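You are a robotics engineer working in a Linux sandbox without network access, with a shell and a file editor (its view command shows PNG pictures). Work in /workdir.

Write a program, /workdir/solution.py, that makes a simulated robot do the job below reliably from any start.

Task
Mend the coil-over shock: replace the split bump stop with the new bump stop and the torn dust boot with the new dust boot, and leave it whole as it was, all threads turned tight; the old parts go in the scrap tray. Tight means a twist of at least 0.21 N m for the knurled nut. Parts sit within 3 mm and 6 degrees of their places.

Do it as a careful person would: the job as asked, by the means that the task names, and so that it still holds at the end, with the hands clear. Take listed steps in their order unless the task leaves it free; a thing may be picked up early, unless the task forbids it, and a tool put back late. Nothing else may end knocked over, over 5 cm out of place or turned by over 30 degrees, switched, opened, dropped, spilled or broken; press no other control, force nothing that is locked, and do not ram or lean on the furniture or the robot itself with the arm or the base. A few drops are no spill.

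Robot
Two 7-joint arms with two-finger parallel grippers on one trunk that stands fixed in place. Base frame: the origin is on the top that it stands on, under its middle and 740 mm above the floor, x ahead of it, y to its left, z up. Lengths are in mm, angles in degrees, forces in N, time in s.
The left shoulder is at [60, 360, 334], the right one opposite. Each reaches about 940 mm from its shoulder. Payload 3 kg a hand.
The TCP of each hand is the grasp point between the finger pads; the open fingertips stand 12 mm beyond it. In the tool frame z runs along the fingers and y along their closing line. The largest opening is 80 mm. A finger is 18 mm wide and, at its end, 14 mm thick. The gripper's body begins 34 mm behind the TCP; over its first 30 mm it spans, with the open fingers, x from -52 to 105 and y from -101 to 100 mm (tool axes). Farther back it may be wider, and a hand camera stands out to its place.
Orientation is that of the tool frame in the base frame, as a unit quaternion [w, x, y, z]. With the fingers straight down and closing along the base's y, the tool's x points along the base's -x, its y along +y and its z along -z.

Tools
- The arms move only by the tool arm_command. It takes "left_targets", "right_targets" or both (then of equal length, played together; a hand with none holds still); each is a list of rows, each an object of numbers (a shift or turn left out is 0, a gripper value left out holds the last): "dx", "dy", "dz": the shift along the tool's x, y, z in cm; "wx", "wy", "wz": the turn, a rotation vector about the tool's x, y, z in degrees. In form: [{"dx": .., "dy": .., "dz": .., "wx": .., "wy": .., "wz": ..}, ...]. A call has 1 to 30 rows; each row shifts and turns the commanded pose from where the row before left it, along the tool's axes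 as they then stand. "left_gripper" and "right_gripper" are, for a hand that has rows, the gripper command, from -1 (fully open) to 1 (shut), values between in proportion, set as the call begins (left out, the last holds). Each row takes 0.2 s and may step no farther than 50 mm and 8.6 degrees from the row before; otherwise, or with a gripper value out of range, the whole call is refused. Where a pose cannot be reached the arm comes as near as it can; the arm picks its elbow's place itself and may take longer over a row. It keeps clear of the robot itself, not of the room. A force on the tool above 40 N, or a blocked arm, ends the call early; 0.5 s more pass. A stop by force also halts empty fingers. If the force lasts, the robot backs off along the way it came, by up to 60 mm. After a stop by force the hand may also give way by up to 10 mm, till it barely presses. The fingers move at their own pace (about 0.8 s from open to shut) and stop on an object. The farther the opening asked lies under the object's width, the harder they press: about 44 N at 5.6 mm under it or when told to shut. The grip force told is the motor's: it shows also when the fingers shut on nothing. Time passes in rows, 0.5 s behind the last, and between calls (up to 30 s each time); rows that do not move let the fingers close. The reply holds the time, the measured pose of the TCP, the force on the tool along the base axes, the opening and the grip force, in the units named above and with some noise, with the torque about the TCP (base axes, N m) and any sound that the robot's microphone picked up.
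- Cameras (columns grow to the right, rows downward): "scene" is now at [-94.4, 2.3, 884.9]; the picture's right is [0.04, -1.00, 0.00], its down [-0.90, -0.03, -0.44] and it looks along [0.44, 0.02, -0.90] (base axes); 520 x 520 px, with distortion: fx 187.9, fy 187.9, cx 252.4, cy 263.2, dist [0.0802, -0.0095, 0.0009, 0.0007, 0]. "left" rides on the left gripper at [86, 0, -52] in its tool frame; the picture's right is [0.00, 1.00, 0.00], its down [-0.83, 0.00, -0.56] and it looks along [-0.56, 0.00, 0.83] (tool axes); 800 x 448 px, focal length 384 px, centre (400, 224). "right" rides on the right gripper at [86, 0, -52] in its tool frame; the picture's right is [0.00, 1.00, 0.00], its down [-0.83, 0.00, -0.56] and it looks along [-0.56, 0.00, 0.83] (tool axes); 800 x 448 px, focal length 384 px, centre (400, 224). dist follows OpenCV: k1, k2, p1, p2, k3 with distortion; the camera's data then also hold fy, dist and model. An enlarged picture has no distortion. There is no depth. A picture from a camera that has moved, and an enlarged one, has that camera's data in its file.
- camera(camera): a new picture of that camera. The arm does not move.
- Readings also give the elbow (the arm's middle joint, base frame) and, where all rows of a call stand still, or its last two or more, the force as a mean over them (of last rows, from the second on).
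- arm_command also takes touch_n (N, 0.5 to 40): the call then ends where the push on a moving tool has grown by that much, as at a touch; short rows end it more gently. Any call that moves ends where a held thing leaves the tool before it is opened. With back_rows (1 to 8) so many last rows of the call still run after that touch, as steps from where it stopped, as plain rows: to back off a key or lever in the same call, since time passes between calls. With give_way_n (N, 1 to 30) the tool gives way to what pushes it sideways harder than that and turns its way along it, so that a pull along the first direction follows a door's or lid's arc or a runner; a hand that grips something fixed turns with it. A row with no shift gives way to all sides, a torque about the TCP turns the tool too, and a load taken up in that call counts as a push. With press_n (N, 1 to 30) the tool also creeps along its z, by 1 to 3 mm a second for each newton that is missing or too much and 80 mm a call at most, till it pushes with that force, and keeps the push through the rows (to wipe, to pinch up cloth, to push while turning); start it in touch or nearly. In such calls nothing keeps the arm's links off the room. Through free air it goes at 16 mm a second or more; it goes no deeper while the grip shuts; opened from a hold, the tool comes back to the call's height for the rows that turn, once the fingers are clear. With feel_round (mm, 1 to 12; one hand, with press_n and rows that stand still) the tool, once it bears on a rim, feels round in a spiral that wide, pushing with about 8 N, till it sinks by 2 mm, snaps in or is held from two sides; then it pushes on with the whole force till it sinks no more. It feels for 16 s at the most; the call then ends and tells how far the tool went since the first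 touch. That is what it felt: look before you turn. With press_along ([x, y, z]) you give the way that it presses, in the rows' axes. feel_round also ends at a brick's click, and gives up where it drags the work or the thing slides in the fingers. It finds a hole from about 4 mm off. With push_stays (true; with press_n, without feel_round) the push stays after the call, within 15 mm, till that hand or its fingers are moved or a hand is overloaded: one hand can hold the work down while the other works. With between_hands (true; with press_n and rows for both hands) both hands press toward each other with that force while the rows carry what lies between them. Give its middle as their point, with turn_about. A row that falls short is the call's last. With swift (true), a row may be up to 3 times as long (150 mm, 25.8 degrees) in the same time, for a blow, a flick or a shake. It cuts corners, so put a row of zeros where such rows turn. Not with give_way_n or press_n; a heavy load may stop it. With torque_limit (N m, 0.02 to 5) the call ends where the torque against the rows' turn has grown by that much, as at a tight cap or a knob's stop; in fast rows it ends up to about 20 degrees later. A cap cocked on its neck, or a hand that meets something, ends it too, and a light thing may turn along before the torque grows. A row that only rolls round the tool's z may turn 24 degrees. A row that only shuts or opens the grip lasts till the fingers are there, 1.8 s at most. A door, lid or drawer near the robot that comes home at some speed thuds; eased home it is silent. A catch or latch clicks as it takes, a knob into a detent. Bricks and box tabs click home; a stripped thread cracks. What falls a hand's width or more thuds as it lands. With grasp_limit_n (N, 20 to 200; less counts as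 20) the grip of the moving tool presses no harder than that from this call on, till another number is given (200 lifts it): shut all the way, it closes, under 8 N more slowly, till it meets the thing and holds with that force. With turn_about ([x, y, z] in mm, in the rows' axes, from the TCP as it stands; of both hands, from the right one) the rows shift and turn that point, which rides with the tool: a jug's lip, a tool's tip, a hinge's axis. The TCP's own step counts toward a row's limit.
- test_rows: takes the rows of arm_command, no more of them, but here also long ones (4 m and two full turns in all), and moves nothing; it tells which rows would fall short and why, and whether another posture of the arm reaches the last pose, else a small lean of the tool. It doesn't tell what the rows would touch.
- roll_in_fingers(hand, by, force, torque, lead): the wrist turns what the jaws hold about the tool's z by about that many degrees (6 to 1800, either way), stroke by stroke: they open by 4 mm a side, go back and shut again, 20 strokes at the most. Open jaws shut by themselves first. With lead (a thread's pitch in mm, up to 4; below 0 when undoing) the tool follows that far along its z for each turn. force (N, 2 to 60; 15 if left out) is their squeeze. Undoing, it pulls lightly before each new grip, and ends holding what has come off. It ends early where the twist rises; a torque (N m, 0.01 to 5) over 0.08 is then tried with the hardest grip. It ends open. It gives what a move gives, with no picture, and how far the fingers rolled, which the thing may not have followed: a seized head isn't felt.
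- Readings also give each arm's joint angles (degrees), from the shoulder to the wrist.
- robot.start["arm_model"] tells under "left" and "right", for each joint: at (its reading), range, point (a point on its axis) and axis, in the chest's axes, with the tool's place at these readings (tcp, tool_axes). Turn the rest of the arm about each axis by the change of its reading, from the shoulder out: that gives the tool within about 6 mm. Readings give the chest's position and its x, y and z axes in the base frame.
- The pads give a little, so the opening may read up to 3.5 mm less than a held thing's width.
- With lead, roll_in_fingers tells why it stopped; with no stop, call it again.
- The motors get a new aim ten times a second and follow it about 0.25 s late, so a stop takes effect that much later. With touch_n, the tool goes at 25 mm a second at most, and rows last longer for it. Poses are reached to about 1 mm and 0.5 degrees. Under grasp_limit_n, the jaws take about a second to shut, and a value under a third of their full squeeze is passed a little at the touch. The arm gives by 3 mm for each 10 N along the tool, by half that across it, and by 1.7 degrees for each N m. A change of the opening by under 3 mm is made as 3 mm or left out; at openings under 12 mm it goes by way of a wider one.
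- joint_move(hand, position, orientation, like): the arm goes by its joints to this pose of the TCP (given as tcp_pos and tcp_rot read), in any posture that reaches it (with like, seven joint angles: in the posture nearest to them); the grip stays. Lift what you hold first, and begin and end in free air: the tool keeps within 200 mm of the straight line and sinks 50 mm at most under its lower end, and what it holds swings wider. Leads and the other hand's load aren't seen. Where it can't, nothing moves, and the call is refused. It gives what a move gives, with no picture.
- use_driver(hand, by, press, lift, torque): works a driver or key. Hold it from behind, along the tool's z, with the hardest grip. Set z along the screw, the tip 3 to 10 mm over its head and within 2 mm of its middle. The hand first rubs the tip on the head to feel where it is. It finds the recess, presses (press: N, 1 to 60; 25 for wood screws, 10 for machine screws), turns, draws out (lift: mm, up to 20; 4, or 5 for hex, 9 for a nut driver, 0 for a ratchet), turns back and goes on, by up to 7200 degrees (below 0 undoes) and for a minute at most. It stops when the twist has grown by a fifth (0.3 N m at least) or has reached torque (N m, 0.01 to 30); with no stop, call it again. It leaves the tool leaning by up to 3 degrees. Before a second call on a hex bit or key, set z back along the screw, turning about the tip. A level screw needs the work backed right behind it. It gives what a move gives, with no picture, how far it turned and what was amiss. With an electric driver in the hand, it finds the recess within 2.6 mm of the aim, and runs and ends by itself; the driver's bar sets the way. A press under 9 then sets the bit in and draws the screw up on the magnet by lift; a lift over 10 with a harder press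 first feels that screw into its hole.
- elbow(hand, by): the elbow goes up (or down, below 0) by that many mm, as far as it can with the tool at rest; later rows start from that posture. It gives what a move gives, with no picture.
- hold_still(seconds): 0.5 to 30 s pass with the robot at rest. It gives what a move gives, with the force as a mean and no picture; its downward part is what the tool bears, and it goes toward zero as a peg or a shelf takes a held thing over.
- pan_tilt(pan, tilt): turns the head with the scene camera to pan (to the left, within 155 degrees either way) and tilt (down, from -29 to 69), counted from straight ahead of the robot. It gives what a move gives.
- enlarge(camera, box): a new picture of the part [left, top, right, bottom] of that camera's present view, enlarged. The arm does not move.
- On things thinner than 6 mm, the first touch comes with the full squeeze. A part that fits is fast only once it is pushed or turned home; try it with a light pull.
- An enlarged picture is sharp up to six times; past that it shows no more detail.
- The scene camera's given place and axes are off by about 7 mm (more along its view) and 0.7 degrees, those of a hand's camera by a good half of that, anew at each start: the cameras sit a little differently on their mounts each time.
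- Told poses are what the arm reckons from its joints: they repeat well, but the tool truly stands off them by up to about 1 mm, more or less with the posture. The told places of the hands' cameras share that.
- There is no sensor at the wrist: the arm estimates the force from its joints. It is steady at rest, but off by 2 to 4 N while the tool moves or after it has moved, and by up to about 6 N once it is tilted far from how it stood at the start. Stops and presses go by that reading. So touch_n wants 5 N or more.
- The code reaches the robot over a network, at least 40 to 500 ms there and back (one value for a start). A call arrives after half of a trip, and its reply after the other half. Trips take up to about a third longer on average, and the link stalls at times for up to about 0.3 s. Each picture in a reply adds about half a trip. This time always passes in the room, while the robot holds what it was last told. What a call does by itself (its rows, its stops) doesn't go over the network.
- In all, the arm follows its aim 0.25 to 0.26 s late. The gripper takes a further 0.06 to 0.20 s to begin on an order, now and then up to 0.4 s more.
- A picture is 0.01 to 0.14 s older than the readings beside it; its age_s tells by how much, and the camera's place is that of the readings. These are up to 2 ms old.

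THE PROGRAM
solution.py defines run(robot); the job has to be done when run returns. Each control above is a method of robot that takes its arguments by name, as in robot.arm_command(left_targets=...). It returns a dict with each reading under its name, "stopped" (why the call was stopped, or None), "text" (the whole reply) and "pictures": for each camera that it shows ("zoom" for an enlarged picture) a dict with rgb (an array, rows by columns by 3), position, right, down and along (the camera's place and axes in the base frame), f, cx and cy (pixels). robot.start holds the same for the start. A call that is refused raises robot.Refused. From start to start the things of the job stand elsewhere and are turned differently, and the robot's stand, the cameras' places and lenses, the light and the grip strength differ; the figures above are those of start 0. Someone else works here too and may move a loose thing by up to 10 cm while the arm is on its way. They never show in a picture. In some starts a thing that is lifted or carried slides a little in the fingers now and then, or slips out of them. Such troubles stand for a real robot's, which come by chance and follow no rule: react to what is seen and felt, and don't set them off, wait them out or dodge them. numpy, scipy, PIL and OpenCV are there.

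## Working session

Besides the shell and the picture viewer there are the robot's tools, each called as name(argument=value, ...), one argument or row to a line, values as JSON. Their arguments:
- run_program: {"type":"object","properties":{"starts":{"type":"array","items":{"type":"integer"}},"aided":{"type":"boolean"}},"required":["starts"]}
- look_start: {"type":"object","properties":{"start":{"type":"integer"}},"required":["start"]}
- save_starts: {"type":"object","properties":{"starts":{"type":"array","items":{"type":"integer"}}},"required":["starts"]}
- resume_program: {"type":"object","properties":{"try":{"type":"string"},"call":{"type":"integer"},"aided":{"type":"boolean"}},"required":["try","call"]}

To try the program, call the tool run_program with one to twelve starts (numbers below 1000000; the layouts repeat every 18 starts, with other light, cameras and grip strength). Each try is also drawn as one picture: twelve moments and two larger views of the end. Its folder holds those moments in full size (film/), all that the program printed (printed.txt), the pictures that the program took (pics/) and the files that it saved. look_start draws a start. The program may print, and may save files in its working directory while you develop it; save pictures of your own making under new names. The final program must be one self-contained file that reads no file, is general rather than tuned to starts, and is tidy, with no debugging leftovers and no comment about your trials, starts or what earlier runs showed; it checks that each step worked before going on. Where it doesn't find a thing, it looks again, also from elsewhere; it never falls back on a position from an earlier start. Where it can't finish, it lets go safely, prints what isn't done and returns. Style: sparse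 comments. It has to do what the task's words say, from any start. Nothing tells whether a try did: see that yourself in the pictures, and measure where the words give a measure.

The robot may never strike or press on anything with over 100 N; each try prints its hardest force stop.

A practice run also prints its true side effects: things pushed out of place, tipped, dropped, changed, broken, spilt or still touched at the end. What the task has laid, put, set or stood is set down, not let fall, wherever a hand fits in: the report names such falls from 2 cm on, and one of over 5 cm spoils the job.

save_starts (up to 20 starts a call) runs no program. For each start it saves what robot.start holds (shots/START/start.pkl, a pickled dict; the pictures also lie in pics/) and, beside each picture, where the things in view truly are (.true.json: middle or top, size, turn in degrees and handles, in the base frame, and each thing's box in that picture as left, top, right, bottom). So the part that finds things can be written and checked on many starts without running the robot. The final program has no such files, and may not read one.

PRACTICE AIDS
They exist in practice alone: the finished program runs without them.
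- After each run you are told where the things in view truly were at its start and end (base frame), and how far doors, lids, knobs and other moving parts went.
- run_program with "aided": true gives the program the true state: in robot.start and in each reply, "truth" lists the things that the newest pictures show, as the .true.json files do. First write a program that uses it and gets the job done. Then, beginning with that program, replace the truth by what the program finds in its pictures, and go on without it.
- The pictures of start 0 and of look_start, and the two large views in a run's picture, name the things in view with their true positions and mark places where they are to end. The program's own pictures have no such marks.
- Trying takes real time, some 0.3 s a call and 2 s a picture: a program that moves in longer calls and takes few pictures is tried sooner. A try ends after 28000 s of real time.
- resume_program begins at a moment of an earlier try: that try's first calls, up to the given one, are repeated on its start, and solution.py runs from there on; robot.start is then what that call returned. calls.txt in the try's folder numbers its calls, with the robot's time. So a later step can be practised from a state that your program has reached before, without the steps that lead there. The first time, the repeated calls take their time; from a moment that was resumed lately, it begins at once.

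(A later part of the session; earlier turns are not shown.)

```bash
cd /workdir; cat src/h_job.py
```

```text
class Job:
    def __init__(self, robot):
        self.bench = Bench(robot)
        self.hands = Hands(robot, self.bench)
        self.tight, self.laid = False, set()
        self.steps = [
            ("find the shock and the new parts", self.prepare),
            *self.errands("take off the {}", (NUT, CAP, SPRING), self.set_aside, self.stands_aside),
            *self.errands("put the {} in the scrap tray", OLD_PARTS, self.scrap, self.scrapped),
            *self.errands("fit the {}", (NEW_STOP, NEW_BOOT, SPRING, CAP), self.put_on, self.bench.seated),
            *self.errands("screw the {} tight", [NUT], self.screw_on, lambda _: self.tight),
            ("look into the scrap tray", self.review_tray),
            *self.errands("check that the {} is in the scrap tray", OLD_PARTS, self.scrap, self.scrapped),
            ("draw the hands back", self.hands.park),
        ]

    @property
    def arm(self):
        return self.hands.arm

    @property
    def tray_arm(self):
        """The arm that is neither cramped nor stretched over the scrap tray."""
        return min(self.hands.arms, key=lambda arm: abs(length(self.bench.tray.foot[:2] - arm.shoulder) - 480))

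    def errands(self, title, parts, deliver, done):
        return [(title.format(part.name), partial(self.bring, part, deliver, done)) for part in parts]

    def carry_out(self):
        attempts = 0
        while self.steps:
            title, step = self.steps[0]
            try:
                step()
                self.steps, attempts = self.steps[1:], 0
            except Retry as trouble:
                attempts += 1
                if attempts > 9:
                    raise Halt(f"too many attempts to {title}")
                print(f"Trying again to {title}: {trouble}")
                self.hands.back_off()

    def prepare(self):
        hands, bench = self.hands, self.bench
        for arm in hands.arms:
            hands.use(arm)
        hands.park()
        bench.survey()
        bench.places = {part: Pose.upright(bench.rod(part.seat)) for part in (OLD_STOP, OLD_BOOT, SPRING, CAP, NUT)}
        for arm in reversed(hands.arms):
            self.calibrate(arm)
        hands.park()
        bench.scan([NEW_BOOT, NEW_STOP])
        for part in NEW_BOOT, NEW_STOP:
            self.sweep(part)

    def calibrate(self, arm):
        hands, bench = self.hands, self.bench
        hands.use(arm)
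        arm.grip(80)
        for offset in 0, 35:
            views, headings = [], arm.headings(bench.shock.foot)
            for swing, lean, tcp in ((220, 40, (10, 110, 310)), (250, 0, (0, 0, 235)), (140, 0, (0, 0, 235)),
                                     (30, 0, (0, 0, 235)), (100, 40, (-45, -70, 270))):
                wanted = stances(bench.rod(0) + turn(np.outer(headings, UP)) @ tcp, headings, lean)
                cost = np.abs(np.abs(headings - headings[0]) - swing - offset) / 8
                hands.travel(hands.best(arm, wanted, 80, bench.blocks(), cost).stance)
                views.append(hands.look())
            bench.calibrate(arm, views)
            if arm.shock:
                return
        raise Halt(f"the {arm.side} hand's camera does not make out the shock")

    def bring(self, part, deliver, done):
        """Fetches and delivers a part till it is seen to be where it belongs."""
        try:
            for _ in range(7):
                if not self.hands.held:
                    if part not in self.bench.places:
                        self.find(part)
                    if done(part):
                        return
                    self.laid.discard(part)
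                    self.take_off(part) if self.bench.height(part) else self.pick_up(part)
                deliver(part)
            raise Retry("it does not get there")
        except Retry:
            self.bench.places.pop(part, None)
            raise

    def review_tray(self):
        self.hands.park()
        self.bench.survey()
        self.bench.scan([part for part in OLD_PARTS if part in self.laid])

    def let_go(self):
        for _ in range(3):
            try:
                self.hands.back_off()
                if self.hands.held:
                    self.set_aside(self.hands.held)
                return self.hands.park()
            except Exception as trouble:
                print("While letting go:", trouble)

    # Looking for parts

    def find(self, part):
        hands, bench = self.hands, self.bench
        if not (bench.see_loose(hands.look(), part) or self.inspect(part) or bench.see_loose(hands.look(), part)):
            hands.park()
            bench.scan([part])
            self.sweep(part)

    def inspect(self, part):
        """Looks for a part on the shock, from a second side if need be."""
        hands, bench, arm = self.hands, self.bench, self.arm
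        headings = arm.headings(bench.shock.foot)
        for cost in 0, 30 * (np.abs(headings - arm.heading) < 70):
            hands.travel(hands.best(arm, stances(bench.rod(228), headings, 0), arm.width, bench.blocks(), cost, 15).stance)
            if bench.see_on_rod(hands.look(), part):
                return True
        bench.places.pop(part, None)
        return False

    def sweep(self, part):
        """Searches the bench with the hand cameras, unless the part has been found."""
        hands, bench = self.hands, self.bench
        for x, y in (110, 0), (0, -330), (0, 330), (-90, 0), (160, -330), (160, 330), (-110, -480), (-110, 480):
            if part in bench.places:
                return
            tcp = bench.rod(330) + (x, y, 0)
            option = max((hands.best(arm, stances(tcp, arm.headings(tcp), 25), 80, bench.blocks()) for arm in hands.arms), key=first)
            if option.room > 15:
                hands.use(option.arm)
                self.arm.grip(80)
                hands.travel(option.stance)
                bench.see_loose(hands.look(), part)
        if part not in bench.places:
            raise Halt(f"could not find the {part.name}")

    # Fetching

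    def take_off(self, part):
        hands, bench = self.hands, self.bench
        arm = self.tray_arm if part in OLD_PARTS else self.arm
        hands.use(arm)
        arm.grip(part.opening)
        if not self.inspect(part):
            raise Retry("it is not on the shock")
        if part is NUT:
            self.unscrew()
        else:
            foot = bench.rod(part.seat if bench.seated(part) else bench.height(part))
            bench.places[part] = Pose(foot, bench.places[part].frame)
            wanted = stances(foot + UP * part.grip, arm.headings(foot, 5), part.lean)
            option = hands.best(arm, wanted, part.opening, bench.blocks(shock=False))
            hands.travel(option.raised(ROD_TIP + 35))
            self.close_on(part, option)
        if part is SPRING:
            self.shake_off_boot()
        hands.lift(ROD_TIP + 15 + part.grip)
        hands.check_hold()

    def shake_off_boot(self):
        """The boot clings to the spring: wiggles the spring on its way up till the boot is seen to stay behind."""
        hands, bench, start = self.hands, self.bench, self.arm.aim
        boot = OLD_BOOT if bench.height(OLD_BOOT) else NEW_BOOT
        for attempt in range(3):
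            if attempt:
                hands.lower(start, 3)
            hands.lift(start[2] + 7)
            for x, y in (2, 0), (-2, 0), (0, 2), (0, -2), (0, 0):
                self.arm.move(start + (x, y, 7))
            hands.lift(start[2] + 95)
            hands.check_hold()
            if bench.see_on_rod(hands.look(), boot) and bench.seated(boot):
                return

    def close_on(self, part, option):
        self.hands.go(option.raised(part.top(self.bench.places[part]) + 20))
        if not self.hands.lower(option.stance, 2.5):
            raise Retry("the fingers met something")
        self.hands.grasp(part)

    def pick_up(self, part):
        """Comes down on a loose part in two steps, with a look after each."""
        hands, bench = self.hands, self.bench
        looks = 0
        for _ in range(10):
            option = self.choose_grip(part, bench.places[part])
            if option.room < 0:
                raise Halt(f"cannot get at the {part.name}")
            change = np.abs(option.stance - self.arm.stance)
            if option.arm is not self.arm or length(change[:2]) > 6 or change[3] > 12 or (looks > 1 and change[4] > 12):
                looks = 0
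            hands.use(option.arm)
            if abs(self.arm.width - option.opening) > 3:
                self.arm.grip(option.opening)
            if looks == 0:
                hands.travel(option.watching(215))
            elif looks == 1:
                hands.travel(np.r_[self.arm.stance[:4], option.stance[4]])
                hands.go(option.raised(part.top(bench.places[part]) + 40))
            else:
                self.close_on(part, option)
                hands.lift(self.arm.aim[2] + 25)
                return hands.check_hold()
            view, looks = hands.look(), looks + 1
            if bench.in_view(view, part) and not bench.see_loose(view, part):
                bench.false_leads.append(part.middle(bench.places[part]))
                raise Retry("it is not where it was")
            bench.refresh(view, part)
        raise Retry("it does not stay in one place")

    def choose_grip(self, part, pose):
        """The grip in which a loose part goes onto the shock if there is room for it, else one to stand it elsewhere."""
        hands, blocks, options = self.hands, self.bench.blocks(part), []
        for arm in hands.arms if pose.tilt < 10 else ():
            headings = arm.headings(pose.foot, 5)
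            back = wrap(headings - hands.turned.get(part, 0) - arm.headings(self.bench.shock.foot).mean())
            cost = 8 * (np.abs(back) > 110) * (part in (CAP, SPRING))
            options.append(hands.best(arm, stances(pose.point(part.grip), headings, part.lean), part.opening, blocks, cost))
        if not options or max(options, key=first).room < 9:
            options += [option for arm in hands.arms for option in self.other_grips(arm, part, pose, blocks)]
        return max(options, key=lambda option: option.score - 12 * (part in OLD_PARTS and option.arm is not self.tray_arm))

    def other_grips(self, arm, part, pose, blocks):
        """Grips across a part's axis, also with the very fingertips, rated by how near to upright the hand can then turn it."""
        headings = arm.headings(pose.foot, 5)
        across = np.abs(attitude(headings, 0)[:, :, 1] @ pose.axis)
        headings, leans = headings[across < 0.2][::2 - (across.max() > 0.4)], np.arange(-40, 66, 7)
        heights = [part.waist] if part.height < 40 else [part.waist, part.height / 2, part.height - part.waist]
        tcps = np.array([pose.point(height) for height in heights])
        wanted = stances(tcps[:, None, None], headings[:, None], leans).reshape(-1, 5)
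        lowest = self.bench.floor(part.middle(pose)) + 2 + np.array([depth(jaw_points(0), lean) for lean in wanted[:, 4]])
        lowest = np.maximum(lowest, [depth(PALM, lean) + 4 for lean in wanted[:, 4]])
        rise = np.maximum(lowest - wanted[:, 2], 0)
        wanted[:, 2] += rise
        tools = attitude(wanted[:, 3], wanted[:, 4])
        axis, skin = pose.axis @ tools, (part.skin(pose) - wanted[:, None, :3]) @ tools
        still_tilted = np.maximum(np.abs(wrap(np.degrees(np.arctan2(axis[:, 0], -axis[:, 2])) - 15)) - 40, 0)
        usable = ((skin[..., 2].min(1) > -33) | (np.abs(skin[..., 0]).min(1) > 20)) & (rise < 13)
        cost = 8 + still_tilted / 4 * (part not in OLD_PARTS) + rise / 2 + 30 * np.abs(axis[:, 1])
        short = np.c_[tools[:, :2, 2], np.zeros((len(tools), 3))]
        for opening, back in (part.opening, 0), (part.tight_opening, 0), (part.tight_opening, 9):
            extra = (part.opening - opening) / 2 + 2 * back
            yield self.hands.best(arm, (wanted - back * short)[usable], opening, blocks, cost[usable] + extra, 20)

    # Setting down

    def stands_aside(self, part):
        pose = self.bench.places[part]
        return not self.bench.height(part) and pose.tilt < 12

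    def scrapped(self, part):
        """A part that has fallen into the tray is laid down again, unless the fingers cannot get at it."""
        pose = self.bench.places[part]
        return self.bench.in_tray(part.middle(pose)) and (part in self.laid or self.choose_grip(part, pose).room < 2)

    def set_aside(self, part):
        self.set_down(part, lambda: self.choose_spot(part))

    def scrap(self, part):
        self.set_down(part, lambda: self.choose_tray_spot(part), tray=True)

    def landing(self, part, spot, leans, blocks, enough, cost=0):
        """The best stance for setting the held part down on a spot, as upright as can be."""
        hands, upright = self.hands, self.hands.upright_lean()
        headings, wanted, costs = self.arm.headings(spot), [], []
        for lean in leans:
            height, tilt = hands.landing_height(lean), abs(lean - upright)
            tcps = spot + UP * height - attitude(headings, lean) @ part.middle(hands.hold) * (1, 1, 0)
            wanted.append(stances(tcps, headings, lean))
            falls_back = part.height < part.radius and tilt > 72
            costs.append(cost + tilt / 4 + (height - depth(part.skin(hands.hold), lean)) / 2 + 30 * falls_back)
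        return hands.best(self.arm, np.vstack(wanted), part.tight_opening, blocks, np.repeat(costs, len(headings)), enough)

    def choose_spot(self, part):
        """A landing near the shock that is clear of all things and of the way to the parts still needed."""
        bench, blocks = self.bench, self.bench.blocks()
        spots = lattice(15, 220, 400, 0) + at(bench.shock.foot, 0)
        reach = length(spots[:, :2] - self.arm.shoulder)
        spots = spots[(spots[:, 0] > 140) & (reach > 300) & (reach < 700) & ~bench.in_tray(spots)]
        free = np.min([block.distance(spots) for block in blocks + ROBOT_BLOCKS], 0) - part.radius
        for other, pose in bench.places.items():
            if other not in OLD_PARTS and not bench.height(other):
                stance = self.choose_grip(other, pose).stance
                points = stance[:3] + np.vstack([*finger_points(66), PALM]) @ attitude(*stance[3:]).T
                low = points[points[:, 2] < part.height + 20]
                free = np.minimum(free, length(spots[:, None, :2] - low[:, :2]).min(1, initial=999) - part.radius + 50)
        scores = np.minimum(free, 80) - length(spots - bench.shock.foot) / 12 - 100 * ~bench.bare(spots)
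        upright = self.hands.upright_lean()
        leans = [upright] if -28 < upright < 50 else np.clip(np.arange(-60, 91, 10), min(upright, 50), max(upright, -30))
        options = []
        for spot in spots[np.argsort(-scores)[:120:4]]:
            option = self.landing(part, spot, np.unique(leans), blocks, 30)
            again = stances(spot + UP * part.grip, self.arm.headings(spot), part.lean)
            room = min(option.room, self.hands.best(self.arm, again, part.opening, blocks, loaded=False).room)
            options.append((room, option))
            if room > 25:
                break
        return max(options, key=first)[1]

    def choose_tray_spot(self, part):
        """The boot goes into a corner, which leaves room for the bump stop."""
        bench, blocks, options = self.bench, self.bench.blocks(), []
        leans = np.clip(self.hands.upright_lean(), -30, 50) * np.array([1, 0.7, 0.4, 0])
        offsets = lattice(1 if part is OLD_BOOT else 0.5, 1, 1, 0) * (70 - part.radius, 60 - part.radius, 0)
        for offset in offsets:
            spot = bench.tray.outward(offset + 4 * UP)
            options.append(self.landing(part, spot, leans, blocks, 12, -length(offset) / 10 * (part is OLD_BOOT)))
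        return max(options, key=first)

    def set_down(self, part, choose, tray=False):
        hands, bench, arm = self.hands, self.bench, self.arm
        option = choose()
        for _ in range(4):
            if option.room < 0:
                raise Halt(f"there is no room to set the {part.name} down")
            hands.travel(option.watching(option.stance[2] + 110))
            hands.check_hold()
            view = hands.look()
            bench.refresh(view)
            if tray and not bench.see_tray(view):
                self.review_tray()
            elif (hands.best(arm, option.stance[None], option.opening, bench.blocks()).room > 0.6 * min(option.room, 25)
                  and bench.in_tray(option.stance[:3]) == tray):
                break
            option = choose()
        else:
            raise Retry("the place for it keeps changing")
        floor, lean = bench.floor(option.stance[:3]), option.stance[4]
        hands.travel(option.raised(arm.aim[2]))
        hands.go(option.raised(floor + hands.landing_height(lean) + 22))
        hands.check_hold()
        height = hands.landing_height(lean)
        press = min(6, height - depth(finger_points(80), lean) - 2, height - depth(PALM, lean) - 6)
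        if not hands.lower(option.raised(floor + height - press), press + 5):
            raise Retry("something is in the way")
        hands.release(option.opening)
        self.laid.add(part)
        hands.go(option.raised(floor + part.size + 50))
        hands.travel(option.watching(arm.aim[2]))
        if not bench.see_loose(hands.look(), part):
            raise Retry("it is not where it was set down")

    # Fitting

    def over_rod(self, height, heading):
        """The stance that holds the part in line with the rod, its foot at this height."""
        part, hold = self.hands.held, self.hands.hold
        return np.r_[self.bench.rod(height + part.height / 2) - attitude(heading, part.lean) @ part.middle(hold), heading, part.lean]

    def line_up(self, part, heading):
        """Brings the part just over the rod's tip; stands it aside for a new grip if it is not held well."""
        hands = self.hands
        for move, gap in (hands.travel, 25), (hands.go, 7), (hands.go, 5):
            if not hands.holds_well():
                self.set_aside(part)
                return False
            move(self.over_rod(ROD_TIP + gap, heading))
            if gap > 5:
                hands.check_hold()
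        return True

    def put_on(self, part):
        hands, bench, arm = self.hands, self.bench, self.arm
        headings, as_it_was = arm.headings(bench.shock.foot, 5), -hands.turned[part]
        headings += (as_it_was - headings[0] + 2.5) % 5 - 2.5
        cost = 15 * (np.abs(wrap(headings - as_it_was)) > 1) * (part in (CAP, SPRING))
        wanted = stances(bench.rod(part.seat + part.grip), headings, part.lean)
        heading = hands.best(arm, wanted, part.opening, bench.blocks(shock=False), cost).stance[3]
        if not self.line_up(part, heading):
            return
        goal = self.over_rod(part.seat, heading)[:3]
        for _ in range(6):
            if "left the tool" in arm.move(goal - 5 * UP, touch_n=7):
                hands.check_hold()
            elif arm.tcp[2] - goal[2] > 3.5 and part is not NEW_BOOT:
                arm.feel_in(10)
                goal = at(arm.tcp, goal[2])
            if arm.tcp[2] - goal[2] < 3.5:
                hands.release(part.opening)
                hands.lift(ROD_TIP + 35)
                return self.inspect(part)
        raise Retry("it does not go down to its seat")

    # The nut

    def swing(self):
        """The lowest and the highest heading that the hand can take on the nut."""
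        headings = self.arm.headings(self.bench.shock.foot)
        wanted = stances(self.bench.rod(NUT.seat + NUT.grip), headings, 0)
        usable = headings[clearance(self.arm, wanted, self.hands.points(50), self.bench.blocks(shock=False)) > 10]
        return usable.min(), usable.max()

    def round_nut(self, heading):
        """Opens, turns to a heading and sets the fingers round the nut again; returns the nut's height."""
        hands, bench, arm = self.hands, self.bench, self.arm
        arm.grip(42)
        hands.go(at(bench.shock.foot, arm.aim[2]))
        arm.roll(heading - arm.heading)
        if not bench.see_on_rod(hands.look(), NUT):
            raise Retry("it is not on the rod")
        hands.go(bench.rod(max(bench.height(NUT), NUT.seat - 0.7) + NUT.grip))
        return bench.height(NUT)

    def unscrew(self):
        hands, bench, arm = self.hands, self.bench, self.arm
        low, high = self.swing()
        hands.travel(np.r_[bench.rod(228), low, 0])
        if not hands.lower(bench.rod(bench.height(NUT) + NUT.grip), 2.5):
            raise Retry("the fingers met something")
        for _ in range(16):
            height = self.round_nut(low)
            arm.grip(0, grasp_limit_n=200 if height < NUT.seat + 1.5 else NUT.force)
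            arm.roll(high - low, PITCH)
            if height > NUT.seat + 5 and arm.tug():
                bench.places[NUT] = Pose.upright(arm.tcp - UP * NUT.grip)
                return hands.take(NUT)
        raise Halt("the nut does not come off")

    def screw_on(self, _):
        hands, arm = self.hands, self.arm
        low, high = self.swing()
        for attempt in range(4):
            if not self.line_up(NUT, high):
                return
            hands.lower(self.over_rod(ROD_TIP - 7, high), 9)
            if attempt:
                arm.feel_in(8)
            arm.roll(low - high, pace=20, press_n=4)
            if not arm.tug():
                hands.release(42)
                return self.tighten(low, high)
            hands.lift(ROD_TIP + 25 + NUT.grip)
            hands.check_hold()
        raise Halt("the nut's thread does not catch")

    def tighten(self, low, high):
        """Runs the nut down till it sinks no more, then turns on with the hardest grip till the fingers slip."""
        arm, height = self.arm, np.inf
        for _ in range(20):
            before, height = height, self.round_nut(high)
            if height > NUT.seat + 1.5 or height < before - 0.5:
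                arm.grip(0, grasp_limit_n=20)
                arm.roll(low - high, PITCH, pace=20, torque_limit=0.3)
                continue
            arm.grip(0, grasp_limit_n=200)
            twists = []
            for _ in range(24):
                arm.roll(-3)
                twists.append(arm.twist)
            if np.ptp(twists[:16]) > 0.35 or np.mean(twists[:16]) > 0.3:
                arm.grip(NUT.opening)
                self.hands.lift(ROD_TIP + 40)
                self.tight = self.inspect(NUT) and self.bench.seated(NUT)
                return
        raise Halt("the nut does not come tight")


def run(robot):
    job = Job(robot)
    try:
        job.carry_out()
        print("Done: the shock has its new bump stop and dust boot, and the old ones are in the scrap tray.")
    except Exception as trouble:
        print(f"Stopped: {trouble}. Not done:", "; ".join(step[0] for step in job.steps))
        job.let_go()
```

```bash
cd /workdir; cat src/d_parts.py src/d_z_models.py src/e_view.py
```

```text
@dataclass
class Pose:
    """Where a thing's foot is and how it is turned; its own z is its axis."""
    foot: np.ndarray
    frame: np.ndarray

    @classmethod
    def upright(cls, foot, yaw=0.0):
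        return cls(np.array(foot, float), turn(UP * yaw))

    @property
    def axis(self):
        return self.frame[:, 2]

    @property
    def tilt(self):
        return np.degrees(np.arccos(np.clip(self.axis[2], -1, 1)))

    @property
    def yaw(self):
        return bearing(self.frame[:, 0])

    def point(self, height):
        return self.foot + height * self.axis

    def outward(self, points):
        return points @ self.frame.T + self.foot

    def inward(self, points):
        return (points - self.foot) @ np.linalg.inv(self.frame).T

    def moved(self, shift, rotation=np.eye(3), about=np.zeros(3)):
        return Pose(rotation @ (self.foot - about) + about + shift, rotation @ self.frame)


class Lathe:
    """A solid of revolution, given by the corners (radius, height) of its section."""
    yaws, spin = (0,), 0.01

    def __init__(self, *corners):
        self.corners = np.array(corners, float)
        self.section = np.zeros((800, 200), np.uint8)
        cv2.fillPoly(self.section, [np.round(self.corners * 4).astype(np.int32)], 1)
        self.section = cv2.erode(self.section, np.ones((3, 3)))

    def contains(self, points):
        rows = np.clip(np.round(points[..., 2] * 4), 0, 799).astype(int)
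        columns = np.minimum(np.round(length(points[..., :2]) * 4), 199).astype(int)
        return (self.section[rows, columns] > 0) & (points[..., 2] > 0)

    def edges(self, eye):
        """Points and tangents of the rims and of the outline as seen from the eye."""
        points, tangents = [], []
        for (r, z), (next_r, next_z) in zip(self.corners, np.roll(self.corners, -1, 0)):
            out, forward = circle(np.linspace(0, 2 * np.pi, int(16 + 1.5 * r) * (r > 0), endpoint=False))
            points.append(r * out + z * UP)
            tangents.append(forward)
            if abs(next_z - z) < 2:
                continue
            flare = (next_r - r) / (next_z - z)
            cosine = (r + flare * (eye[2] - z)) / (length(eye[:2]) + 1e-6)
            if abs(cosine) < 1:
                count = int(abs(next_z - z) / 2)
                heights = (np.arange(count)[:, None] + 0.5) / count * (next_z - z)
                for out in circle(np.arctan2(eye[1], eye[0]) + np.array([-1, 1]) * np.arccos(cosine))[0]:
                    points.append(r * out + z * UP + heights * (flare * out + UP))
                    tangents.append(np.tile(flare * out + UP, (count, 1)))
        return np.vstack(points), np.vstack(tangents)


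class Coil:
    """A right-handed wire helix, given by its height after so many turns."""
    yaws, spin = range(0, 360, 30), 20

    def __init__(self, radius, wire, turns, heights):
        self.radius, self.wire, self.turns, self.heights = radius, wire, turns, heights
        self.corners = np.array([[radius + wire, heights[0] - wire], [radius + wire, heights[-1] + wire]])

    def contains(self, points):
        turns = bearing(points)[..., None] / 360 % 1 + np.arange(self.turns[-1])
        rise = np.abs(points[..., 2:] - np.interp(turns, self.turns, self.heights, right=-99)).min(-1)
        return np.hypot(length(points[..., :2]) - self.radius, rise) < self.wire - 0.4

    def edges(self, eye):
        turns = np.arange(0, self.turns[-1], 0.025)
        out, _ = circle(2 * np.pi * turns)
        middle = self.radius * out + np.outer(np.interp(turns, self.turns, self.heights), UP)
        tangents = np.gradient(middle, axis=0)
        side = np.cross(tangents, middle - eye)
        side *= self.wire / length(side)[:, None]
        return np.vstack([middle + side, middle - side]), np.vstack([tangents, tangents])


class Frame:
    """Straight edges round closed outlines, with a solid box under them."""

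    def __init__(self, *outlines, spacing=4, box=(0, 0, 0)):
        self.box = np.array(box) - 0.5
        points, tangents = [], []
        for outline in map(np.array, outlines):
            for start, end in zip(outline, np.roll(outline, -1, 0)):
                count = max(1, int(length(end - start) / spacing))
                points.append(start + np.outer((np.arange(count) + 0.5) / count, end - start))
                tangents.append(np.tile(end - start, (count, 1)))
        self.points, self.tangents = np.vstack(points), np.vstack(tangents)

    def contains(self, points):
        return (np.abs(points) < self.box).all(-1)

    def edges(self, eye):
        return self.points, self.tangents


class Group:
    """Shapes on one axis, each at its height."""

    def __init__(self, *members, filling):
        self.members, self.filling = members, filling

    def contains(self, points):
        return np.any([shape.contains(points - z * UP) for shape, z in self.members + ((self.filling, 0),)], 0)

    def edges(self, eye):
        found = [(shape.edges(eye - z * UP), z) for shape, z in self.members]
        return np.vstack([points + z * UP for (points, _), z in found]), np.vstack([tangents for (_, tangents), _ in found])


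@dataclass(frozen=True)
class Part:
    """A part of the shock. Seat is where its foot sits on the shock; other heights count from its foot.

    It is gripped at grip with that lean when it stands, and at waist when it does not.
    """
    name: str
    shape: object
    tint: tuple
    height: float
    radius: float
    seat: float
    grip: float
    waist: float
    width: float
    lean: float
    force: float
    soft: bool = False

    @property
    def size(self):
        return max(self.height, 2 * self.radius)

    @property
    def opening(self):
        return min(80, self.width + 22)

    @property
    def tight_opening(self):
        return self.width + 11

    @property
    def least_width(self):
        return self.width * (0.6 if self.soft else 0.68)

    def skin(self, pose):
        return pose.outward(np.vstack([ring(r, z, 24) for r, z in self.shape.corners]))

    def middle(self, pose):
        return pose.point(self.height / 2)

    def top(self, pose):
        return self.skin(pose)[:, 2].max()

    def block(self, pose):
        half = self.height / 2 * length(pose.axis[:2]), 0
        return Block(self.middle(pose), self.top(pose), half, self.radius, bearing(pose.axis))

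    def resting(self, xy, frame, floor):
        """The pose in which it touches the floor with its middle over xy."""
        pose = Pose(at(xy, 0) - frame[:, 2] * self.height / 2, frame)
        return pose.moved(UP * (floor - self.skin(pose)[:, 2].min()))


# Tints are bounds on red/green, green/blue and brightness, against the grey of the bench.
ANY = 0, 99
RED = (1.45, 99), (0.7, 1.2), ANY
BLUE = ANY, (0, 0.72), ANY
PALE = (0.85, 1.15), (0.85, 1.15), (0.6, 99)

NUT = Part("knurled nut", Lathe((5.2, 0), (10.4, 0.6), (10.4, 5), (14.7, 5.5), (14.7, 15.3), (6.15, 16)),
           tint=((0.85, 1.2), (0.8, 1.05), (0, 0.85)),
           height=16, radius=15, seat=180, grip=13.5, waist=10.5, width=30, lean=0, force=25)
CAP = Part("spring top cap", Lathe((5.3, 0), (22.5, 0.5), (22.5, 5), (29, 6), (29, 12), (28, 13), (18, 13.9),
                                   (18, 18), (13.5, 19), (14, 20.8), (5.3, 21)),
           tint=((0.85, 1.3), (0.8, 1.8), ANY),
           height=21, radius=29, seat=158, grip=18.5, waist=10, width=57.5, lean=0, force=30)
SPRING = Part("coil spring", Coil(26, 2.75, (0, 0.8, 5.7, 6.5), (3, 3.5, 94.5, 95)), tint=RED,
              height=98, radius=29, seat=65, grip=97, waist=86, width=58, lean=0, force=25)
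OLD_BOOT = Part("torn dust boot", Lathe((0, 0), (19, 0), (29, 0), (29, 3), (22, 3), (22, 83.5), (20.7, 87), (7.8, 87), (0, 87)),
                tint=((0.9, 1.3), (0.9, 1.15), (0.2, 0.75)),
                height=87, radius=29, seat=62, grip=73, waist=70, width=44, lean=43, force=20, soft=True)
OLD_STOP = Part("split bump stop", Lathe((7, 0), (14.5, 0), (16, 1.5), (16, 9), (13, 10.5), (15, 12.5), (15, 17),
                                         (11.6, 18.5), (12.9, 20.5), (12, 26), (6.5, 26)),
                tint=((1.15, 1.9), (1.15, 1.9), (0, 0.75)),
                height=26, radius=16, seat=112, grip=17, waist=11, width=32, lean=42, force=20, soft=True)
NEW_BOOT = replace(OLD_BOOT, name="new dust boot", tint=((0.85, 1.2), (0.8, 1.05), (0, 0.55)))
NEW_STOP = replace(OLD_STOP, name="new bump stop", tint=((1.0, 1.35), (1.55, 99), (0.3, 99)), grip=19)
OLD_PARTS = OLD_BOOT, OLD_STOP

ROD_TIP = 190
PITCH = 1.5
COLUMN = (33, 64), (17, 112), (6, ROD_TIP)  # radius and top of the spring seat, the damper and the rod
ROD = Lathe((0, 100), (6, 100), (6, 155), (5, 155), (5, ROD_TIP), (0, ROD_TIP))
BOLTS = rectangle(33, 48, 13)
PLATE = Frame(rectangle(45, 60, 0), rectangle(45, 60, 8), *(BOLTS[:, None] + ring(4.2, 0, 12)), box=(45, 60, 8))
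WHOLE = Group((PLATE, 0), (CAP.shape, CAP.seat), (NUT.shape, NUT.seat),
              filling=Lathe((0, 8), (22, 8), (22, 50), (33, 50), (33, 66), (30, 66), (30, 160), (0, 160)))
TRAY = Frame(rectangle(87, 77, 35), rectangle(82, 72, 35), spacing=6)
LEAFLET = Frame([(-96, -210, 0), (-96, 210, 0), (57, 210, 265), (57, -210, 265)], spacing=8)


class View:
    """A picture with its camera. The lens is the camera's offset from its told place, in its own axes."""
    EDGE = 0.02

    def __init__(self, picture, lens=np.zeros(6)):
        self.picture, self.rgb = picture, picture["rgb"].astype(np.float32)
        self.f, self.middle = picture["f"], np.array([picture["cx"], picture["cy"]])
        self.told = Pose(np.array(picture["position"]), np.c_[picture["right"], picture["down"], picture["along"]])
        self.correct(lens)
        self.open = np.ones(self.rgb.shape[:2], np.uint8)
        self.open[:3] = self.open[-3:] = self.open[:, :3] = self.open[:, -3:] = 0
        smooth = cv2.GaussianBlur(self.rgb, (0, 0), 0.9)
        level = 8 * (cv2.GaussianBlur(self.rgb.mean(2), (0, 0), 5)[..., None] + 25)
        across, down = cv2.Sobel(smooth, -1, 1, 0) / level, cv2.Sobel(smooth, -1, 0, 1) / level
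        self.sharp = np.dstack([(across * across).mean(2), (across * down).mean(2), (down * down).mean(2)])
        soft = self.sharp / (self.sharp[..., :1] + self.sharp[..., 2:] + self.EDGE ** 2)
        self.soft = cv2.GaussianBlur(soft, (0, 0), 1.0)
        self.busy = self.soft[..., 0] + self.soft[..., 2] > 0.6
        some = smooth[::4, ::4].reshape(-1, 3)
        pale = some[(some.max(1) < 1.35 * some.min(1)) & (some.min(1) > 70)]
        red, green, blue = np.moveaxis((smooth + 4) / (np.median(pale, 0) + 4 if len(pale) else 160), -1, 0)
        self.tones = np.dstack([red / green, green / blue, np.max([red, green, blue], 0)])

    def correct(self, lens):
        self.camera = Pose(self.told.outward(lens[:3]), self.told.frame @ turn(lens[3:]))

    def coarse(self, point, scale):
        """This view, shrunk till a pixel spans so many millimetres at a point."""
        factor = min(1, self.scale(point) / scale)
        rgb, shown = (cv2.resize(image, None, fx=factor, fy=factor, interpolation=cv2.INTER_AREA) for image in (self.rgb, self.open))
        cx, cy = (self.middle + 0.5) * factor - 0.5
        view = View({**self.picture, "rgb": rgb, "f": self.f * factor, "cx": cx, "cy": cy})
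        view.camera, view.open = self.camera, view.open & shown
        return view

    def without(self, solids):
        """This view, blind to whatever these clouds of points cover."""
        view = copy(self)
        view.open = self.open.copy()
        for points in solids:
            view.open[self.hull(points, 3)] = 0
        return view

    def tinted(self, tint):
        low, high = np.transpose(tint)
        return ((self.tones > low) & (self.tones < high)).all(2)

    def likely(self, mask, z, size, count):
        """The places on a level about which a mask is densest."""
        grid = np.stack(np.meshgrid(np.arange(-200, 900, 3.0), np.arange(-750, 750, 3.0), z), -1)[:, :, 0]
        density = self.sample((mask * self.open).astype(np.float32), self.project(grid))
        density = cv2.GaussianBlur(density, (0, 0), size / 8.5)
        places = []
        while len(places) < count and density.max() > 0.04:
            places.append(grid.reshape(-1, 3)[density.argmax()])
            density[length(grid - places[-1]) < size] = 0
        return places

    def project(self, points):
        local = (points - self.camera.foot) @ self.camera.frame
        return local[..., :2] / np.maximum(local[..., 2:], 1) * self.f + self.middle

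    def on_level(self, pixels, z):
        flat = (np.asarray(pixels) - self.middle) / self.f
        rays = np.concatenate([flat, np.ones_like(flat[..., :1])], -1) @ self.camera.frame.T
        return self.camera.foot + rays * (z - self.camera.foot[2]) / np.minimum(rays[..., 2:], -0.02)

    def scale(self, point):
        """Millimetres per pixel at a point."""
        return max((point - self.camera.foot) @ self.camera.axis, 30) / self.f

    def hull(self, points, grow=0):
        mask = np.zeros_like(self.open)
        ahead = points[self.camera.inward(points)[:, 2] > 10]
        if len(ahead):
            cv2.fillConvexPoly(mask, cv2.convexHull(self.project(ahead).round().astype(np.int32)), 1)
        return cv2.dilate(mask, np.ones((2 * grow + 1,) * 2)) > 0

    def sample(self, image, pixels):
        if not pixels.size:
            return np.zeros(pixels.shape[:-1] + image.shape[2:])
        grid = pixels.reshape(-1, pixels.shape[-2], 2).astype(np.float32)
        return cv2.remap(image, grid, None, cv2.INTER_LINEAR).reshape(pixels.shape[:-1] + image.shape[2:])

    def contrast(self, tensor, pixels, normals):
        """Squared contrast across the expected edges, less that along them."""
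        xx, xy, yy = np.moveaxis(self.sample(tensor, pixels), -1, 0)
        x, y = np.moveaxis(normals, -1, 0)
        return np.maximum((xx - yy) * (x * x - y * y) + 4 * xy * x * y, 0)

    def outline(self, shape, pose, others=()):
        """The edge points of a shape that this view can show, and their normals in the picture."""
        points, tangents = shape.edges(pose.inward(self.camera.foot))
        points, tangents = pose.outward(points), tangents @ pose.frame.T
        shown = self.sample(self.open, self.project(points)) > 0
        points, tangents = points[shown], tangents[shown]
        sight = self.camera.foot - points
        sight /= length(sight)[:, None]
        rays = points[:, None] + sight[:, None] * np.geomspace(1, 200, 64)[:, None]
        shown = length(np.cross(sight, tangents)) > 0.3 * length(tangents)
        for solid, place in [(shape, pose), *others]:
            shown &= ~solid.contains(place.inward(rays)).any(1)
        points, tangents = points[shown], tangents[shown]
        ahead = self.project(points + 0.01 * tangents) - self.project(points)
        return points, ahead[:, ::-1] * [1, -1] / length(ahead)[:, None]

    def match(self, points, normals, reach):
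        """For each expected edge point, where the picture has that edge and how surely (0 to 1)."""
        steps = np.arange(-reach - 0.5, reach + 0.6, 0.5)
        pixels = self.project(points)
        power = self.contrast(self.sharp, pixels + steps[:, None, None] * normals, normals)
        power = cv2.GaussianBlur(power.astype(np.float32), (1, 3), 0)
        before, here, after = power[:-2], power[1:-1], power[2:]
        sure = here / (here + self.EDGE ** 2) * (here >= before) * (here > after)
        best = (sure * np.exp(-(steps[1:-1, None] / reach) ** 2)).argmax(0), np.arange(len(points))
        bend = np.minimum(before[best] - 2 * here[best] + after[best], -1e-12)
        offset = steps[1:-1][best[0]] + np.clip(0.25 * (before[best] - after[best]) / bend, -0.25, 0.25)
        return pixels + offset[:, None] * normals, sure[best]

    def search(self, shape, poses, shifts, others=()):
        """The best of these poses under any of these shifts, with the share of its edges that show."""
        best = 0, poses[0]
        for pose in poses:
            points, normals = self.outline(shape, pose, others)
            if len(points) < 15:
                continue
            some = slice(None, None, len(points) // 200 + 1)
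            scores = self.contrast(self.soft, self.project(points[some] + shifts[:, None]), normals[some]).mean(1)
            if scores.max() > best[0]:
                best = scores.max(), pose.moved(shifts[scores.argmax()])
        return best

    def fit(self, shape, pose, doubt, others=()):
        """Refines a pose; doubt tells how far it may shift along and turn about the base axes."""
        start, change, doubt = pose, np.zeros(6), np.array(doubt, float)
        about = pose.point(shape.corners[:, 1].mean()) if hasattr(shape, "corners") else pose.foot
        for reach in 5, 3, 2, 2:
            points, normals = self.outline(shape, pose, others)
            if len(points) < 15:
                return 0, pose
            targets, sure = self.match(points, normals, reach)
            local = pose.inward(points)

            def misses(change):
                pixels = self.project(start.moved(change[:3], turn(change[3:]), about).outward(local))
                return ((pixels - targets) * normals).sum(1)

            change = solve(misses, change, doubt, sure, reach / 3)
            pose = start.moved(change[:3], turn(change[3:]), about)
        return np.mean(sure * np.exp(-(misses(change) / 1.2) ** 2)), pose

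    def spot(self, shape, places, yaws, reach):
        """The best fit of a large thing that stands on the bench near one of these places."""
        best = 0, None
        for place in places:
            coarse = self.coarse(place, 2)
            poses = [Pose.upright(at(place, 0), yaw) for yaw in yaws]
            _, pose = coarse.search(shape, poses, lattice(1.7 * coarse.scale(place), *reach, 0))
            best = max(best, self.fit(shape, pose, (9, 9, 0.5, 0.1, 0.1, 4)), key=first)
        return best

    def shows(self, points):
        """The share of these points that lie in the open part of the picture."""
        return self.sample(self.open, self.project(points)).mean()

    def filled(self, part, pose):
        """How well a part's outline is filled with its tint, from 0 to 1."""
        inside = self.hull(part.skin(pose)) & (self.open > 0)
        return min(1, self.tinted(part.tint)[inside].mean() / 0.4) if inside.any() else 0

    def guesses(self, part, place, floor, tilted):
        """Poses of a part that shows at a place: tilted any way, or else standing on either end."""
        for tilt in range(18, 180, 18) if tilted else (0, 180):
            if tilt <= 90 or part is not SPRING:
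                lean = turn([0, tilt, 0])
                middle = self.on_level(self.project(place), part.middle(part.resting(place, lean, floor))[2])
                for yaw in np.linspace(0, 360, int(28 * abs(lean[0, 2])) + 1, endpoint=False):
                    for spin in part.shape.yaws[::3 if tilted else 1]:
                        yield part.resting(middle, turn(UP * yaw) @ lean @ turn(UP * spin), floor)

    def recognise(self, part, guesses):
        """The best fit of a loose part from these guesses, and how well its edges and its tint show."""
        place, tilted = part.middle(guesses[0]), 1 < guesses[0].tilt < 179
        coarse, fine = self.coarse(place, part.size / 65), self.coarse(place, part.size / 170)
        reach = 6 + 0.2 * part.size
        shifts = lattice(1.5 * coarse.scale(place), reach, reach, 0)
        doubt = (4, 4, 3, 10, 10, 10) if tilted else (4, 4, 0.3, 0.05, 0.05, part.shape.spin)
        fits = []
        for _, pose in sorted((coarse.search(part.shape, [pose], shifts) for pose in guesses), key=first)[-12:]:
            if tilted:
                nearby = [pose.moved(0, turn(tip), part.middle(pose)) for tip in lattice(6, 6, 6, 0) @ pose.frame.T]
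                _, pose = coarse.search(part.shape, nearby, shifts[length(shifts) < reach / 3])
            score, pose = fine.fit(part.shape, coarse.fit(part.shape, pose, doubt)[1], doubt)
            score *= self.filled(part, pose) * min(1, 2 * self.shows(part.skin(pose))) * (0.9 if tilted else 1)
            fits.append((score * np.sqrt(len(fine.outline(part.shape, pose)[0])), score, pose))
        return max(fits, key=first)[1:]
```

```bash
cd /workdir; cat src/f_bench.py; cat dev/mk.sh; ls dev; ls runs | tail -30
```

```text
class Bench:
    """What is known of the things on the bench, and the looks that tell it."""

    def __init__(self, robot):
        self.robot = robot
        self.head, self.head_shift = View(robot.start["pictures"]["scene"]), np.zeros(3)
        self.shock = self.tray = self.leaflet = self.overview = None
        self.places, self.false_leads = {}, []

    def rod(self, height):
        return self.shock.foot + UP * height

    def height(self, part):
        """How high on the shock a part sits; 0 if it is elsewhere."""
        offset = self.places[part].foot - self.shock.foot if part in self.places else 0 * UP
        return offset[2] if length(offset[:2]) < 8 and offset[2] > 40 else 0

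    def seated(self, part):
        return abs(self.height(part) - part.seat) < 3.5

    def in_tray(self, points):
        return (np.abs(self.tray.inward(points)[..., :2]) < (82, 72)).all(-1)

    def floor(self, point):
        on_plate = (np.abs(self.shock.inward(point)[:2]) < (45, 60)).all()
        return 8 if on_plate else 4 if self.in_tray(point) else 0

    def bare(self, spots):
        """Which of these spots the overview showed as plain bench."""
        plain = (self.overview.tinted(PALE) & ~self.overview.busy).astype(np.float32)
        return self.overview.sample(plain, self.overview.project(spots[:, None] + lattice(12, 48, 48, 0))).mean(1) > 0.9

    def blocks(self, but=None, shock=True):
        if self.shock is None:
            return []
        blocks = [part.block(pose) for part, pose in self.places.items() if part is not but and (shock or not self.height(part))]
        if shock:
            blocks += [Block(self.shock.foot, top, radius=radius) for radius, top in COLUMN]
            blocks += [Block(bolt, 13, radius=4) for bolt in self.shock.outward(BOLTS)]
            blocks.append(Block(self.shock.foot, 6, (45, 60), yaw=self.shock.yaw))
        for x, y, half in (84.5, 0, (3, 77)), (-84.5, 0, (3, 77)), (0, 74.5, (87, 3)), (0, -74.5, (87, 3)):
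            blocks.append(Block(self.tray.outward(at((x, y), 0)), 35, half, yaw=self.tray.yaw))
        return blocks + [Block(self.leaflet.foot, 268, (97, 210), 8, self.leaflet.yaw, 0.55)]

    def solids(self, but):
        """Clouds of points that cover the known things."""
        column = [np.vstack([ring(radius, 8, 12), ring(radius, top, 12)]) + self.shock.foot for radius, top in COLUMN]
        others = [part.skin(pose) for part, pose in self.places.items() if part is not but]
        return column + others + [self.leaflet.outward(LEAFLET.points)]

    def head_view(self, points):
        """An enlarged picture from the head that takes in these points."""
        pixels = self.head.project(points)
        middle, half = (pixels.min(0) + pixels.max(0)) / 2, np.ptp(pixels, axis=0).max() / 2
        box = np.clip(np.r_[middle - half, middle + half], 0, len(self.head.rgb))
        view = View(self.robot.enlarge(camera="scene", box=box.astype(int).tolist())["pictures"]["zoom"])
        view.camera = view.camera.moved(self.head_shift)
        return view

    def hand_view(self, arm):
        view = View(self.robot.camera(camera=arm.side)["pictures"][arm.side], arm.lens)
        return view.without(arm.tcp + finger_points(arm.width) @ arm.tool.T)

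    def survey(self):
        """Finds the tray, the leaflet and, the first time, the shock."""
        for tilt in None, 66, 56:
            if tilt:
                self.robot.pan_tilt(pan=0, tilt=tilt)
                self.head = View(self.robot.camera(camera="scene")["pictures"]["scene"])
            view = self.head_view(np.array([[x, y, z] for x, z in ((70, 0), (700, 270)) for y in (-600, 560)]))
            blind = view.without(self.solids(None)[:-1]) if self.shock else view
            blue, red, printed = view.tinted(BLUE), view.tinted(RED), view.tinted(PALE) & view.busy
            trays = [place for place in blind.likely(red, 20, 150, 3) if not self.tray or length(place - self.tray.foot) < 170]
            shock = (1, self.shock) if self.shock else view.spot(WHOLE, view.likely(blue, 8, 90, 4), range(-90, 90, 6), (36, 36))
            tray = blind.spot(TRAY, trays, range(0, 180, 4), (24, 24))
            leaflet = view.spot(LEAFLET, view.likely(printed, 230, 300, 2), range(-30, 31, 2), (150, 130))
            if min(shock[0], tray[0], leaflet[0]) > 0.42:
                break
        for name, (score, _), least in ("shock", shock, 0.42), ("scrap tray", tray, 0.36), ("leaflet", leaflet, 0.2):
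            if score < least:
                raise Retry("could not find the " + name)
        self.shock, self.tray, self.leaflet, self.overview = shock[1], tray[1], leaflet[1], view

    def calibrate(self, arm, views):
        """Solves views of the whole shock for the hand camera's offset and the shock's place as this arm reckons it."""
        def shock(values):
            return self.shock.moved(values[6:9], turn(UP * values[9]), self.shock.foot)

        def matched(view, pose, reach):
            points, normals = view.outline(WHOLE, pose)
            return view, pose.inward(points), normals, *view.match(points, normals, reach)

        def misses(values):
            for view in views:
                view.correct(values[:6])
            return np.concatenate([((view.project(shock(values).outward(points)) - targets) * normals).sum(1)
                                   for view, points, normals, targets, _ in found])

        def solved(values, spreads):
            sure = np.concatenate([match[4] for match in found])
            for spread in spreads:
                values = solve(misses, values, np.r_[4, 4, 8, 0.6, 0.6, 0.6, 20, 20, 1, 3], sure, spread)
            return np.mean(sure * np.exp(-(misses(values) / 1.2) ** 2)), values

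        values, found = np.zeros(10), []
        for view in views:
            _, pose = view.search(WHOLE, [shock(values)], lattice(0.9, 9, 9, 9) if found else lattice(1.5, 30, 30, 9))
            found.append(matched(view, view.fit(WHOLE, pose, (4, 4, 4, 0.6, 0.6, 2))[1], 2))
            _, values = solved(values, (20, 4, 1))
        for reach in 3, 2:
            found = [matched(view, shock(values), reach) for view in views]
            score, values = solved(values, (0.7,))
        if score > 0.5:
            arm.lens, arm.shock = values[:6], shock(values)
            shift = at(arm.shock.foot - self.shock.foot, 0)
            self.shock, self.tray, self.leaflet = arm.shock, self.tray.moved(shift), self.leaflet.moved(shift)
            self.places = {part: pose.moved(shift) for part, pose in self.places.items()}
            self.head_shift, self.overview.camera = self.head_shift + shift, self.overview.camera.moved(shift)

    def see_tray(self, view):
        score, pose = view.without(self.solids(None)).spot(TRAY, [self.tray.foot], self.tray.yaw + np.arange(-6, 7, 3), (20, 20))
        if score > 0.4:
            self.tray = pose
        return score > 0.4

    def see_on_rod(self, view, part):
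        """Looks for a part anywhere between its seat and the rod's tip."""
        best, hiding = (0, None), [(ROD, self.shock)]
        heights = np.outer(np.arange(-2, ROD_TIP + 1 - part.seat, 0.6), UP)
        shifts = (lattice(0.6, 1.2, 1.2, 0)[:, None] + heights).reshape(-1, 3)
        for yaw in part.shape.yaws:
            _, pose = view.search(part.shape, [Pose.upright(self.rod(part.seat), yaw)], shifts, hiding)
            pose = Pose(at(self.shock.foot, pose.foot[2]), pose.frame)
            best = max(best, view.fit(part.shape, pose, (0.5, 0.5, 3, 0.5, 0.5, part.shape.spin), hiding), key=first)
        return self.keep(part, best[0] and best[0] * view.filled(part, best[1]), best[1], 0.29)

    def trials(self, views, part, thorough):
        """Views and guesses for a loose part: as it was last seen, then standing where its tint shows, then tilted."""
        known, leads = [self.places[part]] if part in self.places else [], []
        if known and known[0].tilt < 20:
            middle = part.middle(known[0])
            known = [part.resting(middle, turn(UP * known[0].yaw), self.floor(middle))]
        known += [pose.moved(0, turn(180 * pose.frame[:, 0]), part.middle(pose)) for pose in known if part is not SPRING]
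        for view in (view.without(self.solids(part)) for view in views):
            if known:
                yield view, known
            places = [place for place in view.likely(view.tinted(part.tint) & view.busy, part.height / 2, part.size, 10)
                      if all(length(place - part.middle(pose)) < 140 for pose in known) and self.could_hold(place)]
            leads += [(view, place) for place in places[:3]]
        for tilted in (False, True)[:1 + thorough]:
            for view, place in leads:
                yield view, list(view.guesses(part, place, self.floor(place), tilted))

    def sight(self, views, part, thorough=True):
        best = 0, None
        for view, guesses in self.trials(views, part, thorough):
            best = max(best, view.recognise(part, guesses), key=first)
            if best[0] > 0.55:
                break
        return best

    def could_hold(self, place):
        offset = place - self.shock.foot
        return (offset[0] < 380 and abs(offset[1]) < 600 and place[0] > 20
                and all(block.distance(place) > 0 for block in ROBOT_BLOCKS)
                and sum(length(place - lead) < 30 for lead in self.false_leads) < 2)

    def keep(self, part, score, pose, least=0.4):
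        if score > least:
            self.places[part] = pose
        return score > least

    def see_loose(self, view, part):
        return self.keep(part, *self.sight([view], part))

    def in_view(self, view, part):
        return view.without(self.solids(part)).shows(part.skin(self.places[part])) > 0.6

    def refresh(self, view, but=None):
        """Follows the loose parts in a view, since someone may have moved them."""
        for part in list(self.places):
            if part is not but and not self.height(part) and self.in_view(view, part):
                self.keep(part, *self.sight([view], part, False), 0.5)

    def scan(self, parts):
        """Searches the bench for loose parts with the head camera, a piece at a time."""
        tiles = [rectangle(240, 250, 0) + (x, self.shock.foot[1] + y, 0) for x in (210, 510) for y in (-370, 0, 370)]
        views = [self.head_view(tile) for tile in tiles]
        for part in parts:
            self.keep(part, *self.sight(views, part))


cd /workdir
python3 - "$@" <<'P'
import glob,sys,json,pickle
text="\n\n\n".join(open(f).read().strip("\n") for f in sorted(glob.glob("src/*.py")))+"\n"
a=sys.argv
if a[1]!="final": text+=open("dev/trace.py").read()
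if a[1]=="drop": text+=f"\nSEED={a[2]}\nCHANCE={a[3]}\n"+open("dev/drop.py").read()
if a[1]=="resume":
    L=[json.loads(l) for l in open(f"runs/{a[2]}/log.jsonl")]; L=[d for d in L if d['kind']=='pic' and d['call']<=int(a[3])]
    H=[d for d in L if d['side']!='scene']; e={k:v for k,v in L[-1].items() if k!='truth'}
    last={d['side']:d for d in H}; n=int(a[2].split('start')[1])%18
    sh={s:([d for d in H if d['side']==s and any(d['lens'])] or [None])[-1] for s in last}
    lens={s:sh[s]['lens'] if sh[s] else [0]*6 for s in last}
    import re
    for l in open(f"runs/{a[2]}/trace.txt"):
        m=re.search(r"calibrated (\w+) (\[.*?\]) (\[.*?\])",l)
        if m and not sh[m[1]]: lens[m[1]]=eval(m[2]); sh[m[1]]={'shock':[eval(m[3]),e['shock'][1]]}
    S=dict(arm_model=pickle.load(open(f"shots/{n}/start.pkl","rb"))['arm_model'],entry=e,side=H[-1]['side'],lens=lens,shocks={s:sh[s]['shock'] for s in sh},count=int(a[4]))
    text+=f"\nSTATE={S!r}\n"+(open(a[5]).read() if len(a)>5 else "")+"\n"+open("dev/resume.py").read()
open("solution.py","w").write(text)
compile(text,"solution.py","exec")
P
wc -l solution.py
aided_eyes.py
cal.pkl
drop.py
dry.py
ds.py
e1.py
e2.py
ed.py
fake.py
gam.py
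harness.py
job0.py
kin.py
lf.py
lg.py
lib0.py
mk.sh
mk_e.sh
mont.py
pl.py
resume.py
slides.py
src_old
t1.py
t2.py
t3.py
t4.py
t5.py
t6.py
t7.py
t8.py
t9.py
t_cal.py
t_find.py
t_hand.py
t_on.py
t_ov.py
t_plan.py
t_plan2.py
t_prof.py
t_prof2.py
t_rod.py
tr.sh
trace.py
undef.py
v0.py
vl.py
029_start11
029_start12
029_start13
029_start14
029_start2
029_start3
029_start4
029_start5
029_start6
029_start7
029_start8
030_start12
031_start12
032_start12
033_start12
034_start19
034_start20
034_start21
034_start22
034_start24
034_start25
034_start26
034_start28
034_start29
034_start30
034_start33
034_start34
035_start20
036_start0
036_start2
```

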